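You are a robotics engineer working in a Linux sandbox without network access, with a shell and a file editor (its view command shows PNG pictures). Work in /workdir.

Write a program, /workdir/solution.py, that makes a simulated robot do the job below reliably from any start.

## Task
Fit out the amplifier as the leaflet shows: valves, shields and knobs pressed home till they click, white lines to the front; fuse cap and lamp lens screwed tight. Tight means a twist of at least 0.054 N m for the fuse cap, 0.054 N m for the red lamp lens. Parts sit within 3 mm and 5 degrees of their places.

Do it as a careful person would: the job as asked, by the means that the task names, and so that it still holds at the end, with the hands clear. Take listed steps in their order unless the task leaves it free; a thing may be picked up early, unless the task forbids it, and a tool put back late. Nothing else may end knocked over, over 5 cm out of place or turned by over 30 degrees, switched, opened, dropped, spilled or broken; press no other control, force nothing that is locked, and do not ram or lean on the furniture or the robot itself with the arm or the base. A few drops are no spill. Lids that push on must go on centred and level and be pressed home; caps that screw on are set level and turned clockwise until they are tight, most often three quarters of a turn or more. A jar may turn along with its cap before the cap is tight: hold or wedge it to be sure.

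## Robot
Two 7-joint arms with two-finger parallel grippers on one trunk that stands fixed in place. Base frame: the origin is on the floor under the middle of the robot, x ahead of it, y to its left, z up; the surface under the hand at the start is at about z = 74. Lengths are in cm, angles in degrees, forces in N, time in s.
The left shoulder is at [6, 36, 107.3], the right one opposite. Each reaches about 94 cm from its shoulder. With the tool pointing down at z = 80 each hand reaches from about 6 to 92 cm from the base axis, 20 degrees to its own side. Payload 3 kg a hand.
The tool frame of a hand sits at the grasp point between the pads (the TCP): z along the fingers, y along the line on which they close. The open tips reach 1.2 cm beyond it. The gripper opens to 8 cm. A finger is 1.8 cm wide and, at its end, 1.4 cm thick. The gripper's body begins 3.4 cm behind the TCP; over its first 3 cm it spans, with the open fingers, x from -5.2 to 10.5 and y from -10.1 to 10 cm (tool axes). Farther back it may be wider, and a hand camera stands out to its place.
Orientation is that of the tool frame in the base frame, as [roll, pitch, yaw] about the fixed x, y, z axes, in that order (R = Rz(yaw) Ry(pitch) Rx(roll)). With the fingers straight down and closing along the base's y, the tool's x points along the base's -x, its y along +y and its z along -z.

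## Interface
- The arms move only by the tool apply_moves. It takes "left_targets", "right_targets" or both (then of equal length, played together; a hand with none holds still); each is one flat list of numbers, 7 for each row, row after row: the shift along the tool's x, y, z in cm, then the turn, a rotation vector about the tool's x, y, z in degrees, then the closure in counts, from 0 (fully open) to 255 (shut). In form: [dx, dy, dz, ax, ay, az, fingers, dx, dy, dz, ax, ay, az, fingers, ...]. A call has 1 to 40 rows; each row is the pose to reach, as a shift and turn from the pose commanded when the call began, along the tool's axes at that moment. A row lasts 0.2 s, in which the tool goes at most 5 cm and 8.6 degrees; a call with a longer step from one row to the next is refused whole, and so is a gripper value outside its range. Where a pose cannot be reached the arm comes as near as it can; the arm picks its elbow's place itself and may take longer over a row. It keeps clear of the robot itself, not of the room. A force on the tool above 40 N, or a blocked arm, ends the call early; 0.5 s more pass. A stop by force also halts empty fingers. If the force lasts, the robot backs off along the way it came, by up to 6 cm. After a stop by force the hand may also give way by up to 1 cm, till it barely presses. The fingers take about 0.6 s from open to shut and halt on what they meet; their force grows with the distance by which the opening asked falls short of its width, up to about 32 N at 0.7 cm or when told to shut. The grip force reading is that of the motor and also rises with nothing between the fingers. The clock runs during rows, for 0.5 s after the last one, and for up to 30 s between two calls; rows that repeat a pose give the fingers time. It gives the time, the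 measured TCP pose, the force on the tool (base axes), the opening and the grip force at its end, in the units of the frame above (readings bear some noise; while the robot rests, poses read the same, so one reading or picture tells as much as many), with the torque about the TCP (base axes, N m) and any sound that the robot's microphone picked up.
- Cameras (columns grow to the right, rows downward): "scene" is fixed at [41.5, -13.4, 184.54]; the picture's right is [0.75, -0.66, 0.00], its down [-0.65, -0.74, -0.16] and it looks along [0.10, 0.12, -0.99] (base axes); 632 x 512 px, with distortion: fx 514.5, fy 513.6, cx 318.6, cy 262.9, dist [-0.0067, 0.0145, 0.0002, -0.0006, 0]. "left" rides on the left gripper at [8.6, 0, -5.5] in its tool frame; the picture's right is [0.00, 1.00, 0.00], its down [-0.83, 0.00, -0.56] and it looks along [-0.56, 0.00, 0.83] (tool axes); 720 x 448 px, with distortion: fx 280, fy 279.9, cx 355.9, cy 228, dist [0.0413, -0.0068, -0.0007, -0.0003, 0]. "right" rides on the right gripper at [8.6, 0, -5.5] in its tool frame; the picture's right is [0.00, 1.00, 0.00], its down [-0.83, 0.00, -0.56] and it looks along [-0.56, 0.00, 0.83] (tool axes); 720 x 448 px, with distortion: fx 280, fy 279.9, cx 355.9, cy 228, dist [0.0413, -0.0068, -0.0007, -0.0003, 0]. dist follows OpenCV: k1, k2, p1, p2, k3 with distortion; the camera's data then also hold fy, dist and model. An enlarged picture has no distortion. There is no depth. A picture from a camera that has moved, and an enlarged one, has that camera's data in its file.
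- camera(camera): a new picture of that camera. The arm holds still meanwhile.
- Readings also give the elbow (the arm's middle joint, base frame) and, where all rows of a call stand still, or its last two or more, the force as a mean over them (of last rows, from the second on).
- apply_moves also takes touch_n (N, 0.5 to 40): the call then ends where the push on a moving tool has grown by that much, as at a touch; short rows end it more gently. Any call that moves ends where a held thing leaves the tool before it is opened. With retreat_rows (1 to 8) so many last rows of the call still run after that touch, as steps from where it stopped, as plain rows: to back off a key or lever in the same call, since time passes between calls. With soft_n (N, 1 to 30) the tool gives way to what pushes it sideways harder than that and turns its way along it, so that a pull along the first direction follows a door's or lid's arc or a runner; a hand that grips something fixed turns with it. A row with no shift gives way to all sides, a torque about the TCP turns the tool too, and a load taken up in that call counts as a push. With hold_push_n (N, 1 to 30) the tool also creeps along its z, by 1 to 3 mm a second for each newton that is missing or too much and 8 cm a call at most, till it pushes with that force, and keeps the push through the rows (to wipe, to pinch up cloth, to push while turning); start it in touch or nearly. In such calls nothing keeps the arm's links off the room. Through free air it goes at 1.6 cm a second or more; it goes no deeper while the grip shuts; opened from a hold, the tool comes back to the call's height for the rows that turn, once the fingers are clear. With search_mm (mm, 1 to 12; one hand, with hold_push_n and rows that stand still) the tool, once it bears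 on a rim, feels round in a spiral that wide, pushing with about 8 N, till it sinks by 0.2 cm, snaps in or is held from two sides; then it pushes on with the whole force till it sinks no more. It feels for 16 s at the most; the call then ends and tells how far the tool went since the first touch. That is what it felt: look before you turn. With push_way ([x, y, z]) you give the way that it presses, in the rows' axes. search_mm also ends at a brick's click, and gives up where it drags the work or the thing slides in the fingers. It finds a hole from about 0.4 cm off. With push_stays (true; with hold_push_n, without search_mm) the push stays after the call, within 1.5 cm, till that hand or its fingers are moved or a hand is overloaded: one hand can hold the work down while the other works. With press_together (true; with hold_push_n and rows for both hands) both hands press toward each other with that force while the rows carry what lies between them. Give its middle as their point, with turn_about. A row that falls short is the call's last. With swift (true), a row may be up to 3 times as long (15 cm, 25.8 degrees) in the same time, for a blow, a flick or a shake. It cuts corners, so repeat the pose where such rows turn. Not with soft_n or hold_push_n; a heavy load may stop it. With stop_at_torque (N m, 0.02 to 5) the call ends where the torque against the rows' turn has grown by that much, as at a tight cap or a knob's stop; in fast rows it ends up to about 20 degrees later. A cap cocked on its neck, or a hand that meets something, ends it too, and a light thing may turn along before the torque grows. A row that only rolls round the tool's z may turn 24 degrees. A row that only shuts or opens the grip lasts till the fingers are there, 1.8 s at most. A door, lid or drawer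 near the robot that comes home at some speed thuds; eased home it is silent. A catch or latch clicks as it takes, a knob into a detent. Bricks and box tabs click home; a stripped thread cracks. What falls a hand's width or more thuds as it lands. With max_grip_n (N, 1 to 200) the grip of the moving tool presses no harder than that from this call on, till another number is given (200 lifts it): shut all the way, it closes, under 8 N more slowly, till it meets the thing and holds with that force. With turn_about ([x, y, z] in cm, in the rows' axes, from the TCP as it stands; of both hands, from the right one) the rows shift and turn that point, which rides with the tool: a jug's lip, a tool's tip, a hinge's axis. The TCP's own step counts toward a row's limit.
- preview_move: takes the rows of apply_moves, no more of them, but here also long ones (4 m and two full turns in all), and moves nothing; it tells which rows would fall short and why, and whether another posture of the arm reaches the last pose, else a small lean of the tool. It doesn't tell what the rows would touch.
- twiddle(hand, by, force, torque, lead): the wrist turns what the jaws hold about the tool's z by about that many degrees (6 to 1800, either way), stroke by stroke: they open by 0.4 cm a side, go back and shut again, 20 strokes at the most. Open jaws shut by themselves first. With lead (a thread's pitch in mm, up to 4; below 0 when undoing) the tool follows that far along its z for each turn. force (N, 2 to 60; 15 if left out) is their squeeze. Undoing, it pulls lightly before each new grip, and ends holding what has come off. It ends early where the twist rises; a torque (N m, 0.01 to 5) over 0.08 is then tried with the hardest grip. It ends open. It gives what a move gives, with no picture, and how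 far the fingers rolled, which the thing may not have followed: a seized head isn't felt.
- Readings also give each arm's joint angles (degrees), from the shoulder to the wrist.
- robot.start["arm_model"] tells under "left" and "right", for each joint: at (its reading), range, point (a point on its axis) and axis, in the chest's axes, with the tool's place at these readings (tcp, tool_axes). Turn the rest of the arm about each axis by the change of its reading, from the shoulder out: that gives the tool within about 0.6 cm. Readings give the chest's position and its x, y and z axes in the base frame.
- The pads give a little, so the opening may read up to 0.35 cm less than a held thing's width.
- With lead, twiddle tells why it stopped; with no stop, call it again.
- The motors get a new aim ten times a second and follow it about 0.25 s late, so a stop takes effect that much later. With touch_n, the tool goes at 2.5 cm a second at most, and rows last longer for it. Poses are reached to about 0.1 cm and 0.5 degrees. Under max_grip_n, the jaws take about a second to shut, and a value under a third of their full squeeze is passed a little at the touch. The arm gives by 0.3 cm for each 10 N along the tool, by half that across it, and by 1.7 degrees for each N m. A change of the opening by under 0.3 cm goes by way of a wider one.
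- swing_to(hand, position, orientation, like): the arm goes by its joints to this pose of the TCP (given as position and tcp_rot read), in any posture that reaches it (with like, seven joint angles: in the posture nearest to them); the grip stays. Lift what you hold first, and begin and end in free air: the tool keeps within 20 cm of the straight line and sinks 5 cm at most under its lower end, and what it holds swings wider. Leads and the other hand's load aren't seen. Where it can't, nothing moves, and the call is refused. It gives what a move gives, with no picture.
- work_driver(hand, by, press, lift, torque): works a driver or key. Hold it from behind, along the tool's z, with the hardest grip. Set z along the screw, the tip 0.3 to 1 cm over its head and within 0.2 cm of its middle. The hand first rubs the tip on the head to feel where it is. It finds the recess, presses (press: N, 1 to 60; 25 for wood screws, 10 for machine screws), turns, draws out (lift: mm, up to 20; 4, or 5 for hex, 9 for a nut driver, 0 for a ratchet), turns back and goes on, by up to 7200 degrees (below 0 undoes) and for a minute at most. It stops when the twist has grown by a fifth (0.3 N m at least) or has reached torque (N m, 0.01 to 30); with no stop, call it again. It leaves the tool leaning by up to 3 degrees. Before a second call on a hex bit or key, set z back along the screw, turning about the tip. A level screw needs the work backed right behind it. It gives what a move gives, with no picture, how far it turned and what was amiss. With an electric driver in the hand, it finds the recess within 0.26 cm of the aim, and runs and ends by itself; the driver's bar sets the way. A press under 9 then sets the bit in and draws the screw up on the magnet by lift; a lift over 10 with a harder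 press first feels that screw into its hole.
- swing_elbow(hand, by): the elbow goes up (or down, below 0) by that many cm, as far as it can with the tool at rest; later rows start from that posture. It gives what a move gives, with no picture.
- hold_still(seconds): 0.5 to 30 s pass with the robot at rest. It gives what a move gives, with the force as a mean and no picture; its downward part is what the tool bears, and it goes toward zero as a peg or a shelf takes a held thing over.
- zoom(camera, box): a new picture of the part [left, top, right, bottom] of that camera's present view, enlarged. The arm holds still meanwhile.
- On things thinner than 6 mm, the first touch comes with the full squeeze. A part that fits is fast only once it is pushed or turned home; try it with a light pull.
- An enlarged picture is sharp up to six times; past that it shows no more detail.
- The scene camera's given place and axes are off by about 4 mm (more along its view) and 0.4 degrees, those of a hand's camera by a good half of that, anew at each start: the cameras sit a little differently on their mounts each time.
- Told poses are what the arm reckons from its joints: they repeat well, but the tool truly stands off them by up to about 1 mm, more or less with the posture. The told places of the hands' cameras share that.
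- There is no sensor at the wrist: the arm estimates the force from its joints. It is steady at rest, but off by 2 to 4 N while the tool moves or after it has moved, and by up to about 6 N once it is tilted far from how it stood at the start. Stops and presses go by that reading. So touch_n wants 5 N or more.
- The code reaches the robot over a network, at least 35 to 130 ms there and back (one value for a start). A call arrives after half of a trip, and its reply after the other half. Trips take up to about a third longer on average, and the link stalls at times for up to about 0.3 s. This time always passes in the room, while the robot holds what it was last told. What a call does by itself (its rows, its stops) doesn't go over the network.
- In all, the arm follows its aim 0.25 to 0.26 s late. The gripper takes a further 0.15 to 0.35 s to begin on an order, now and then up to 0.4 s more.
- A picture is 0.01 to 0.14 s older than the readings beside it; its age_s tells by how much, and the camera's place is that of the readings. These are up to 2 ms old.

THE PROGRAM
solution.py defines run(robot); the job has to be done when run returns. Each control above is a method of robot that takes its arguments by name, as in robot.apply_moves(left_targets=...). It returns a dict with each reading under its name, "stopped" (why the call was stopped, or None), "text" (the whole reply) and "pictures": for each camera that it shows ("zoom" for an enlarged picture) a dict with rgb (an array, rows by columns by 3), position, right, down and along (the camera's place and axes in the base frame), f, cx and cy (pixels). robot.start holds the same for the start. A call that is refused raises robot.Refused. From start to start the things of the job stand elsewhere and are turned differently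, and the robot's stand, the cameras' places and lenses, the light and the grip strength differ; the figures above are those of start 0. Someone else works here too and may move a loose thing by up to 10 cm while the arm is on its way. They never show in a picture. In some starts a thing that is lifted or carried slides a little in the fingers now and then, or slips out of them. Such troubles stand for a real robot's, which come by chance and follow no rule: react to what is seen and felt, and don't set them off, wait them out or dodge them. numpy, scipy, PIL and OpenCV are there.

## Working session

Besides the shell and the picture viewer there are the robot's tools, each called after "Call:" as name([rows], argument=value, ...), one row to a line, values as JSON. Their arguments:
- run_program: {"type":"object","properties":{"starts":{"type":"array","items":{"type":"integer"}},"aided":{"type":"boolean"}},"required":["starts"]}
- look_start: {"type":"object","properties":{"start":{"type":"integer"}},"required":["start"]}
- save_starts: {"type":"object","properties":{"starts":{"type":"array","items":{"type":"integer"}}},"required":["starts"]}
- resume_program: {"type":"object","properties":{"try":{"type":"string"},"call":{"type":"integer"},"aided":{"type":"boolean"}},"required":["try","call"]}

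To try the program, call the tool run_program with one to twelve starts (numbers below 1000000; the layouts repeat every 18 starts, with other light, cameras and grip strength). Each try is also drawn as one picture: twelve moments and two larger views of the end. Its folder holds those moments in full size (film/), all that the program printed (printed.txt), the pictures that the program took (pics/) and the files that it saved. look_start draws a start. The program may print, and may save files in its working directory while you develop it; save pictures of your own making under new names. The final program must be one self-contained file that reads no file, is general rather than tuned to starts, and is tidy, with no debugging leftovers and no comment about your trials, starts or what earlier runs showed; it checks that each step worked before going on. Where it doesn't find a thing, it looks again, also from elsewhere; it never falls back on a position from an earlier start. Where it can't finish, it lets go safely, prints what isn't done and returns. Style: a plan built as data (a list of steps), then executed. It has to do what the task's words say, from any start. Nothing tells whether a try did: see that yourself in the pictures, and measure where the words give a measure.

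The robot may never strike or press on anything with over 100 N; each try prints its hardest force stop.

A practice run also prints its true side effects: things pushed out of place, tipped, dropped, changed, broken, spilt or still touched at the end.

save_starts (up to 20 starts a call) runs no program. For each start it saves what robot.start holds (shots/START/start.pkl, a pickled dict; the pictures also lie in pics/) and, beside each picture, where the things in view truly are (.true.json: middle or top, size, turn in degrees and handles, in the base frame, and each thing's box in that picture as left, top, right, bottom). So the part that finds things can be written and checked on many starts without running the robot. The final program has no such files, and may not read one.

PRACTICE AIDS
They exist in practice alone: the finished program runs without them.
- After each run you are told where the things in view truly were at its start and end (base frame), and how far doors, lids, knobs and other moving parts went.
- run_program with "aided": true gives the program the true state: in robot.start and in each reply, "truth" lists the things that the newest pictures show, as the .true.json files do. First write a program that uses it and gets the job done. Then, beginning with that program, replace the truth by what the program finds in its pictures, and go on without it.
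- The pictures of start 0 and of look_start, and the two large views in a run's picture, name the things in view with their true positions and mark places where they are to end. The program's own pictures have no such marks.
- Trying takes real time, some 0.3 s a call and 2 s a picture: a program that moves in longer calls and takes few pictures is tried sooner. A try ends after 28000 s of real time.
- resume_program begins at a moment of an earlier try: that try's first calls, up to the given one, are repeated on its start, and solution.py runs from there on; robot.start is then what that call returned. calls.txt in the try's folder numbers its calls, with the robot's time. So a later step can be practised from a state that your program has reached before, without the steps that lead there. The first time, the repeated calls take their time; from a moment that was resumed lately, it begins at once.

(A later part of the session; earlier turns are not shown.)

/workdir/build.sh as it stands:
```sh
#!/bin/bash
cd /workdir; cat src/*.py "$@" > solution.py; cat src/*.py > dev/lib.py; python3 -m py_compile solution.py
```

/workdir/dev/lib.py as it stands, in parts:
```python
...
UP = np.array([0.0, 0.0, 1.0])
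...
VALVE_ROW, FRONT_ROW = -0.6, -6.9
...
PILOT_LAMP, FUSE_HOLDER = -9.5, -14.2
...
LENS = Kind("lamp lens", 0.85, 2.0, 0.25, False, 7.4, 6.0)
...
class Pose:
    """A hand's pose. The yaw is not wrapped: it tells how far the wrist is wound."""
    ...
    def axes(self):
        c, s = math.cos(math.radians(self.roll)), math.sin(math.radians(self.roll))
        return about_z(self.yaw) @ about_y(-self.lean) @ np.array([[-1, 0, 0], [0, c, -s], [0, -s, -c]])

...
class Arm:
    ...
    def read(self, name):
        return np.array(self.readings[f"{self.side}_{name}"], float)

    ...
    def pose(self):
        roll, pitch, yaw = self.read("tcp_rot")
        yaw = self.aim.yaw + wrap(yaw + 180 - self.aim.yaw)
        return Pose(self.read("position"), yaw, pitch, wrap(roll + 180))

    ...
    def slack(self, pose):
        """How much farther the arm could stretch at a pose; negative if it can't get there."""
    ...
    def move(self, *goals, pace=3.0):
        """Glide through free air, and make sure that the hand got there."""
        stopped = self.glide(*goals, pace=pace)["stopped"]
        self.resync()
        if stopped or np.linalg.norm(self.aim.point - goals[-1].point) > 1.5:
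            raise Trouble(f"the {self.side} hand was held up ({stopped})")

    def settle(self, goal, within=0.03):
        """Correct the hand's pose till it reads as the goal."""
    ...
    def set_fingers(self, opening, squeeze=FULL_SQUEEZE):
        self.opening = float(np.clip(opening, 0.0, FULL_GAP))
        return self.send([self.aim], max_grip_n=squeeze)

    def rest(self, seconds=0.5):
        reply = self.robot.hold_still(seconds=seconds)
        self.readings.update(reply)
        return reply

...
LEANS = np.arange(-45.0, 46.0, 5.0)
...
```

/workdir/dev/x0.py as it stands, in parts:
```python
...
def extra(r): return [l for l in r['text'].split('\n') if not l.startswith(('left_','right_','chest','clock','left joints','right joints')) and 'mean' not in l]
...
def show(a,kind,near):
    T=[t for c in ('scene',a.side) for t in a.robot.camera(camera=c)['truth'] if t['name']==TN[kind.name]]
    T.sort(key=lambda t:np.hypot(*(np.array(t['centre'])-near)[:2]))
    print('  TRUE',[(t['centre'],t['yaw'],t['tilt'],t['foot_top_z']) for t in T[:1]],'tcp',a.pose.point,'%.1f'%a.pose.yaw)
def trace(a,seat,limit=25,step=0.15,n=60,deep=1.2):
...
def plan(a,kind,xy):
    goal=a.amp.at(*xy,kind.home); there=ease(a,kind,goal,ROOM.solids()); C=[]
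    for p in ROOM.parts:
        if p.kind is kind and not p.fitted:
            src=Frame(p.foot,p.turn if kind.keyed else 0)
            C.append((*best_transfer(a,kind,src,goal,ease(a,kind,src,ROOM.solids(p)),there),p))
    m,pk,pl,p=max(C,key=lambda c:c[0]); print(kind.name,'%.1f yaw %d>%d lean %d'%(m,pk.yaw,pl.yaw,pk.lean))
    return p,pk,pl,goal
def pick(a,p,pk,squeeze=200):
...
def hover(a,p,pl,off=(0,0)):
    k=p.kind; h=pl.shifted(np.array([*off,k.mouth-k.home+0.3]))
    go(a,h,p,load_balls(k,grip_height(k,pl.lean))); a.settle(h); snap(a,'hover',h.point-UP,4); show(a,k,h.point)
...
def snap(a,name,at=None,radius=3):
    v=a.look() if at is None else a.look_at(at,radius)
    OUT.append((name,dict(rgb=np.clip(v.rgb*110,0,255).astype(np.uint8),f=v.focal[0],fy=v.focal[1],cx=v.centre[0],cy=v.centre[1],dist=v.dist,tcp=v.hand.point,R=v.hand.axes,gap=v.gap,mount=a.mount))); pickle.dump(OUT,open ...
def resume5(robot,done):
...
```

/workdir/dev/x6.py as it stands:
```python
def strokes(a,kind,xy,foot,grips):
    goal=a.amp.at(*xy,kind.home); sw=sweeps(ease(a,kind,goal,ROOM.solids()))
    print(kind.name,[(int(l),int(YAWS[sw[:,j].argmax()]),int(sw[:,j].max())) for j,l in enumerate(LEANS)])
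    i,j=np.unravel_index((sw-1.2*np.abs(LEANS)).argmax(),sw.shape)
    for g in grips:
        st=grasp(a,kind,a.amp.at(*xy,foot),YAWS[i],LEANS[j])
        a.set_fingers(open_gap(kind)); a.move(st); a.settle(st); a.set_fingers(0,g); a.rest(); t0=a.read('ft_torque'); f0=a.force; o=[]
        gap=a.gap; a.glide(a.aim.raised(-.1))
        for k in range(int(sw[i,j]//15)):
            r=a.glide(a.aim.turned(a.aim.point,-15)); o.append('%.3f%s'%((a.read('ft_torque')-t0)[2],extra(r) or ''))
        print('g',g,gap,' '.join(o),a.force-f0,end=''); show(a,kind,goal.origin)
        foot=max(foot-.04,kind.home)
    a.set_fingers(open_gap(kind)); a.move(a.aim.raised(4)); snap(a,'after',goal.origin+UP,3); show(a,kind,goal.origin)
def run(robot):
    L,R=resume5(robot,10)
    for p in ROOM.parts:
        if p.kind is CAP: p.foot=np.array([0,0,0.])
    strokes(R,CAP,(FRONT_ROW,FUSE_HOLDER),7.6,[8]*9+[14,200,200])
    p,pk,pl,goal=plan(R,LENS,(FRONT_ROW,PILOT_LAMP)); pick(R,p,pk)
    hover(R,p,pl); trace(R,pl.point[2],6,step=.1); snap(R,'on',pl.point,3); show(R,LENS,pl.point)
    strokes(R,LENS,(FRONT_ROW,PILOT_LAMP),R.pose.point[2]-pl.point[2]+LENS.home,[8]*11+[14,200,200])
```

Call:
resume_program(try="014_start5", call=812, aided=true)

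```text
start 5: the program crashed; ended at 1297 s after 257 calls; force stops 0; side effects: none; picture: runs/015_start5/film.png
truly, at the start (base frame, cm): fuse middle [54.7, 28.2, 75.9], turned -60.0 degrees; small preamp valve middle [58.3, 30.3, 77.7], turned -60.0 degrees; valve shield middle [77.9, -21.0, 76.9], turned -99.0 degrees; small preamp valve middle [64.4, 33.8, 77.7], turned -60.0 degrees; valve shield middle [71.9, -24.9, 76.9], turned -124.0 degrees; small preamp valve middle [70.5, 37.3, 77.7], turned -60.0 degrees; valve shield middle [79.7, -31.5, 76.9], turned -88.0 degrees; black power valve middle [60.4, 38.4, 79.5], turned -60.0 degrees; black power valve middle [66.4, 41.9, 79.5], turned -60.0 degrees; red rectifier valve middle [54.3, 34.9, 78.7], turned -60.0 degrees; cream knob middle [46.5, -8.0, 74.8], turned -127.0 degrees; cream knob middle [49.7, -24.1, 74.8], turned -89.0 degrees; cream knob middle [66.8, -32.8, 74.8], turned -121.0 degrees; cream knob middle [62.5, -18.4, 74.8], turned 17.0 degrees; cream knob middle [65.0, -26.7, 74.8], turned -116.0 degrees; fuse cap middle [71.3, -15.8, 75.0], turned 67.0 degrees
truly, at the end (base frame, cm): valve shield middle [65.4, 18.0, 82.7], turned 166.0 degrees; valve shield middle [65.4, 12.6, 82.7], turned 89.0 degrees; valve shield middle [65.4, 7.2, 82.7], turned -55.0 degrees; black power valve middle [65.4, 1.3, 84.8], turned -90.0 degrees; black power valve middle [65.4, -4.4, 84.8], turned -91.0 degrees; red rectifier valve middle [65.4, -10.1, 84.0], turned -90.0 degrees; cream knob middle [59.1, 13.3, 80.7], turned -89.0 degrees; cream knob middle [59.1, 8.6, 80.7], turned -90.0 degrees; cream knob middle [59.1, 18.0, 80.8], turned -86.0 degrees; cream knob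 middle [62.5, -18.4, 74.8], turned 17.0 degrees; cream knob middle [65.0, -26.7, 74.8], turned -116.0 degrees; fuse cap middle [59.1, -10.2, 82.2], turned 21.0 degrees; red lamp lens middle [73.5, -31.6, 75.0], turned -174.0 degrees; amplifier chassis middle [66.0, 4.0, 80.0], turned -90.0 degrees; red jack plug middle [61.2, -38.3, 74.7], turned -90.0 degrees; red jack plug middle [61.2, -42.7, 74.7], turned -90.0 degrees
 1.78 0.020 -0.090 0.320 0.170 0.130 0.200 0.370 [2.3 4.8 5. ]  TRUE [([59.1, -10.2, 82.5], 178.0, 0, [81.5, 83.5])] tcp [ 59.   -10.12  83.43] -29.5
g 8 1.75 0.190 -0.100 0.120 0.070 0.290 0.200 0.370 [0.4 2.  2.8]  TRUE [([59.1, -10.2, 82.5], 73.0, 0, [81.5, 83.5])] tcp [ 59.14 -10.19  83.45] -28.3
g 8 1.73 0.030 0.240 0.090 0.260 -0.030 0.250 0.250 [1.4 6.  3.3]  TRUE [([59.1, -10.2, 82.4], -30.0, 0, [81.4, 83.4])] tcp [ 59.09 -10.17  83.32] -29.8
g 8 1.76 0.220 0.360 0.320 0.290 0.600 0.270 0.570 [3.6 4.2 5.3]  TRUE [([59.1, -10.2, 82.4], -128.0, 0, [81.4, 83.4])] tcp [ 59.12 -10.18  83.27] -29.9
g 8 1.78 0.160 0.150 0.290 0.450 0.370 0.410 0.490 [4.  2.9 2.7]  TRUE [([59.1, -10.2, 82.4], 130.0, 0, [81.4, 83.4])] tcp [ 59.14 -10.18  83.27] -28.5
g 8 1.74 0.020 0.070 0.070 0.180 0.310 0.150 0.130 [2.1 4.7 0.8]  TRUE [([59.1, -10.2, 82.3], 27.0, 0, [81.3, 83.3])] tcp [ 59.14 -10.2   83.2 ] -28.5
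g 8 1.73 -0.030 -0.040 -0.100 -0.200 0.060 0.000 0.130 [1.3 7.4 3. ]  TRUE [([59.1, -10.2, 82.3], -78.0, 0, [81.3, 83.3])] tcp [ 59.1  -10.19  83.17] -29.9
g 8 1.78 -0.140 0.080 0.220 0.100 0.160 0.300 0.100 [6.1 7.2 5.3]  TRUE [([59.1, -10.2, 82.3], -174.0, 0, [81.3, 83.3])] tcp [ 59.03 -10.14  83.17] -30.1
g 14 1.76 0.010 -0.010 0.090 0.180 0.350 0.150 0.210 [6.8 4.1 1.4]  TRUE [([59.1, -10.2, 82.2], 82.0, 0, [81.2, 83.2])] tcp [ 59.19 -10.21  83.09] -29.8
g 200 1.72 0.030 -0.040 -0.010 0.130 0.220 0.190 0.460 [2.7 6.8 5. ]  TRUE [([59.1, -10.2, 82.2], 21.0, 0, [81.2, 83.2])] tcp [ 59.05 -10.16  83.08] -29.5
g 200 1.72 0.170 0.320 0.300 0.160 0.420 0.430 0.340 [-0.2  9.4  1.9]  TRUE [([59.1, -10.2, 82.2], 21.0, 0, [81.2, 83.2])] tcp [ 59.   -10.1   83.05] -29.5
Traceback (most recent call last):
  File "solution.py", line 1027, in run
    strokes(R,CAP,(FRONT_ROW,FUSE_HOLDER),7.6,[8]*9+[14,200,200])
    ~~~~~~~^^^^^^^^^^^^^^^^^^^^^^^^^^^^^^^^^^^^^^^^^^^^^^^^^^^^^^
  File "solution.py", line 1022, in strokes
    a.set_fingers(open_gap(kind)); a.move(a.aim.raised(4)); snap(a,'after',goal.origin+UP,3); show(a,kind,goal.origin)
                                   ~~~~~~^^^^^^^^^^^^^^^^^
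  File "solution.py", line 794, in move
    raise Trouble(f"the {self.side} hand was held up ({stopped})")
<run_path>.Trouble: the right hand was held up (out of reach)
```

```bash
cd /workdir/dev; head -18 ../runs/015_start5/printed.txt
```

```text
fuse cap [(-45, -155, 65), (-40, -150, 65), (-35, -150, 65), (-30, -150, 60), (-25, -150, 60), (-20, -150, 55), (-15, -165, 40), (-10, -165, 35), (-5, -165, 30), (0, 45, 5), (5, 55, 15), (10, 55, 20), (15, 60, 85), (20, 65, 90), (25, 65, 95), (30, 70, 100), (35, 75, 110), (40, 75, 110), (45, 80, 120)]
g 8 1.74 0.110 0.060 0.080 0.010 0.070 0.230 0.160 [2.4 2.5 2.2]  TRUE [([59.1, -10.2, 82.5], -81.0, 0, [81.5, 83.5])] tcp [ 59.19 -10.21  83.48] -28.4
g 8 1.78 0.020 -0.090 0.320 0.170 0.130 0.200 0.370 [2.3 4.8 5. ]  TRUE [([59.1, -10.2, 82.5], 178.0, 0, [81.5, 83.5])] tcp [ 59.   -10.12  83.43] -29.5
g 8 1.75 0.190 -0.100 0.120 0.070 0.290 0.200 0.370 [0.4 2.  2.8]  TRUE [([59.1, -10.2, 82.5], 73.0, 0, [81.5, 83.5])] tcp [ 59.14 -10.19  83.45] -28.3
g 8 1.73 0.030 0.240 0.090 0.260 -0.030 0.250 0.250 [1.4 6.  3.3]  TRUE [([59.1, -10.2, 82.4], -30.0, 0, [81.4, 83.4])] tcp [ 59.09 -10.17  83.32] -29.8
g 8 1.76 0.220 0.360 0.320 0.290 0.600 0.270 0.570 [3.6 4.2 5.3]  TRUE [([59.1, -10.2, 82.4], -128.0, 0, [81.4, 83.4])] tcp [ 59.12 -10.18  83.27] -29.9
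g 8 1.78 0.160 0.150 0.290 0.450 0.370 0.410 0.490 [4.  2.9 2.7]  TRUE [([59.1, -10.2, 82.4], 130.0, 0, [81.4, 83.4])] tcp [ 59.14 -10.18  83.27] -28.5
g 8 1.74 0.020 0.070 0.070 0.180 0.310 0.150 0.130 [2.1 4.7 0.8]  TRUE [([59.1, -10.2, 82.3], 27.0, 0, [81.3, 83.3])] tcp [ 59.14 -10.2   83.2 ] -28.5
g 8 1.73 -0.030 -0.040 -0.100 -0.200 0.060 0.000 0.130 [1.3 7.4 3. ]  TRUE [([59.1, -10.2, 82.3], -78.0, 0, [81.3, 83.3])] tcp [ 59.1  -10.19  83.17] -29.9
g 8 1.78 -0.140 0.080 0.220 0.100 0.160 0.300 0.100 [6.1 7.2 5.3]  TRUE [([59.1, -10.2, 82.3], -174.0, 0, [81.3, 83.3])] tcp [ 59.03 -10.14  83.17] -30.1
g 14 1.76 0.010 -0.010 0.090 0.180 0.350 0.150 0.210 [6.8 4.1 1.4]  TRUE [([59.1, -10.2, 82.2], 82.0, 0, [81.2, 83.2])] tcp [ 59.19 -10.21  83.09] -29.8
g 200 1.72 0.030 -0.040 -0.010 0.130 0.220 0.190 0.460 [2.7 6.8 5. ]  TRUE [([59.1, -10.2, 82.2], 21.0, 0, [81.2, 83.2])] tcp [ 59.05 -10.16  83.08] -29.5
g 200 1.72 0.170 0.320 0.300 0.160 0.420 0.430 0.340 [-0.2  9.4  1.9]  TRUE [([59.1, -10.2, 82.2], 21.0, 0, [81.2, 83.2])] tcp [ 59.   -10.1   83.05] -29.5
Traceback (most recent call last):
```

```bash
cd /workdir
python3 - <<'EOF'
s=open('dev/x6.py').read()
s=s.replace("o.append('%.3f%s'%((a.read('ft_torque')-t0)[2],extra(r) or ''))","o.append('%.0f%s'%(-1000*(a.read('ft_torque')@a.pose.axes[:,2]),extra(r) or ''))")
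s=s.replace("a.settle(st); a.set_fingers(0,g); a.rest(); t0=a.read('ft_torque'); f0=a.force; o=[]","a.settle(st); o=['(%.0f)'%(-1000*(a.read('ft_torque')@a.pose.axes[:,2]))]; a.set_fingers(0,g); f0=a.force")
s=s.replace("a.force-f0,end=''","a.read('joint angles')[4:],end=''")
s=s[:s.index('def run')]+'''def run(robot):
    L,R=resume5(robot,11)
    print(extra(robot.start),R.read('joint angles'),R.pose,R.slack(R.pose))
    R.move(Pose(R.aim.point+UP*2,0,25))
    p,pk,pl,goal=plan(R,LENS,(FRONT_ROW,PILOT_LAMP)); pick(R,p,pk)
    hover(R,p,pl); trace(R,pl.point[2],6,step=.1); snap(R,'on',pl.point,3); show(R,LENS,pl.point)
    strokes(R,LENS,(FRONT_ROW,PILOT_LAMP),R.pose.point[2]-pl.point[2]+LENS.home,[20]*17)
'''
s=s.replace("sw-1.2*np.abs(LEANS)","sw-2*np.abs(LEANS)").replace("foot-.04","foot-.02")
open('dev/x6.py','w').write(s)
EOF
./build.sh dev/w0.py dev/x0.py dev/x6.py; tail -1 runs/015_start5/calls.txt
```

```text
1069 1296.8 s apply_moves
```

Call:
resume_program(try="015_start5", call=1069, aided=true)

```text
start 5: the program crashed; ended at 1303 s after 4 calls; force stops 0; side effects: none; picture: runs/016_start5/film.png
truly, at the start (base frame, cm): fuse middle [54.7, 28.2, 75.9], turned -60.0 degrees; small preamp valve middle [58.3, 30.3, 77.7], turned -60.0 degrees; valve shield middle [77.9, -21.0, 76.9], turned -99.0 degrees; small preamp valve middle [64.4, 33.8, 77.7], turned -60.0 degrees; valve shield middle [71.9, -24.9, 76.9], turned -124.0 degrees; small preamp valve middle [70.5, 37.3, 77.7], turned -60.0 degrees; valve shield middle [79.7, -31.5, 76.9], turned -88.0 degrees; black power valve middle [60.4, 38.4, 79.5], turned -60.0 degrees; black power valve middle [66.4, 41.9, 79.5], turned -60.0 degrees; red rectifier valve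 middle [54.3, 34.9, 78.7], turned -60.0 degrees; cream knob middle [46.5, -8.0, 74.8], turned -127.0 degrees; cream knob middle [49.7, -24.1, 74.8], turned -89.0 degrees; cream knob middle [66.8, -32.8, 74.8], turned -121.0 degrees; cream knob middle [62.5, -18.4, 74.8], turned 17.0 degrees; cream knob middle [65.0, -26.7, 74.8], turned -116.0 degrees; fuse cap middle [71.3, -15.8, 75.0], turned 67.0 degrees
truly, at the end (base frame, cm): valve shield middle [65.4, 18.0, 82.7], turned 166.0 degrees; valve shield middle [65.4, 12.6, 82.7], turned 89.0 degrees; valve shield middle [65.4, 7.2, 82.7], turned -55.0 degrees; black power valve middle [65.4, 1.3, 84.8], turned -90.0 degrees; black power valve middle [65.4, -4.4, 84.8], turned -91.0 degrees; red rectifier valve middle [65.4, -10.1, 84.0], turned -90.0 degrees; cream knob middle [59.1, 13.3, 80.7], turned -89.0 degrees; cream knob middle [59.1, 8.6, 80.7], turned -90.0 degrees; cream knob middle [59.1, 18.0, 80.8], turned -86.0 degrees; cream knob middle [62.5, -18.4, 74.8], turned 17.0 degrees; cream knob middle [65.0, -26.7, 74.8], turned -116.0 degrees; fuse cap middle [59.1, -10.2, 82.2], turned 21.0 degrees; red lamp lens middle [73.5, -31.6, 75.0], turned -174.0 degrees; amplifier chassis middle [66.0, 4.0, 80.0], turned -90.0 degrees; red jack plug middle [61.2, -38.3, 74.7], turned -90.0 degrees; red jack plug middle [61.2, -42.7, 74.7], turned -90.0 degrees
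['right hand out of reach, approached as far as the arm can: row 1 (row 1: joint 5, 6 at its end (1 is at the shoulder); short by 2.0 cm and 1.0 degrees)'] [ 63.1  52.5 -31.4  89.4 163.  -32.8 -92.1] Pose(point=array([ 59.  , -10.11,  83.06]), yaw=np.float64(-29.399999999999977), lean=np.float64(35.2), roll=np.float64(-0.6000000000000227)) 19.315211699689804
lamp lens 1.9 yaw 0>-19 lean 20
Traceback (most recent call last):
  File "solution.py", line 1027, in run
    p,pk,pl,goal=plan(R,LENS,(FRONT_ROW,PILOT_LAMP)); pick(R,p,pk)
                                                      ~~~~^^^^^^^^
  File "solution.py", line 972, in pick
    go(a,pk.raised(p.kind.height-p.kind.tips+1.7)); a.rest()
    ~~^^^^^^^^^^^^^^^^^^^^^^^^^^^^^^^^^^^^^^^^^^^^
  File "solution.py", line 961, in go
    a.move(*a.route(p,ROOM.solids(part),load))
    ~~~~~~^^^^^^^^^^^^^^^^^^^^^^^^^^^^^^^^^^^^
  File "solution.py", line 794, in move
    raise Trouble(f"the {self.side} hand was held up ({stopped})")
<run_path>.Trouble: the right hand was held up (out of reach)
```

```bash
cd /workdir/dev; head -c 2000 ../runs/016_start5/printed.txt
```

```text
['right hand out of reach, approached as far as the arm can: row 1 (row 1: joint 5, 6 at its end (1 is at the shoulder); short by 2.0 cm and 1.0 degrees)'] [ 63.1  52.5 -31.4  89.4 163.  -32.8 -92.1] Pose(point=array([ 59.  , -10.11,  83.06]), yaw=np.float64(-29.399999999999977), lean=np.float64(35.2), roll=np.float64(-0.6000000000000227)) 19.315211699689804
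lamp lens 1.9 yaw 0>-19 lean 20
Traceback (most recent call last):
  File "solution.py", line 1027, in run
    p,pk,pl,goal=plan(R,LENS,(FRONT_ROW,PILOT_LAMP)); pick(R,p,pk)
                                                      ~~~~^^^^^^^^
  File "solution.py", line 972, in pick
    go(a,pk.raised(p.kind.height-p.kind.tips+1.7)); a.rest()
    ~~^^^^^^^^^^^^^^^^^^^^^^^^^^^^^^^^^^^^^^^^^^^^
  File "solution.py", line 961, in go
    a.move(*a.route(p,ROOM.solids(part),load))
    ~~~~~~^^^^^^^^^^^^^^^^^^^^^^^^^^^^^^^^^^^^
  File "solution.py", line 794, in move
    raise Trouble(f"the {self.side} hand was held up ({stopped})")
<run_path>.Trouble: the right hand was held up (out of reach)
```

```bash
cd /workdir && cat build.sh && ls src dev && wc -l src/*.py
```

```text
#!/bin/bash
cd /workdir; cat src/*.py "$@" > solution.py; cat src/*.py > dev/lib.py; python3 -m py_compile solution.py
dev:
ampcal.py
ba0.py
ba1.pkl
ba1.py
base.py
both.sh
e1.py
e2.py
e3.py
e4.py
e5.py
e6.py
geo.py
lib.py
mkworld.py
mont.py
pm.py
sm.py
strip.npy
t1.py
t10.py
t11.py
t2.py
t3.py
t4.py
t5.py
t6.py
t7.py
t8.py
t9.py
w0.py
world.pkl
world.py
x0.py
x1.py
x2.py
x3.py
x4.py
x5.py
x6.py

src:
00_head.py
05_kinds.py
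10_geom.py
20_view.py
25_amp.py
27_room.py
28_see.py
30_arm.py
40_grasp.py
   41 src/00_head.py
   22 src/05_kinds.py
   82 src/10_geom.py
  146 src/20_view.py
  144 src/25_amp.py
   81 src/27_room.py
  135 src/28_see.py
  197 src/30_arm.py
   68 src/40_grasp.py
  916 total
```

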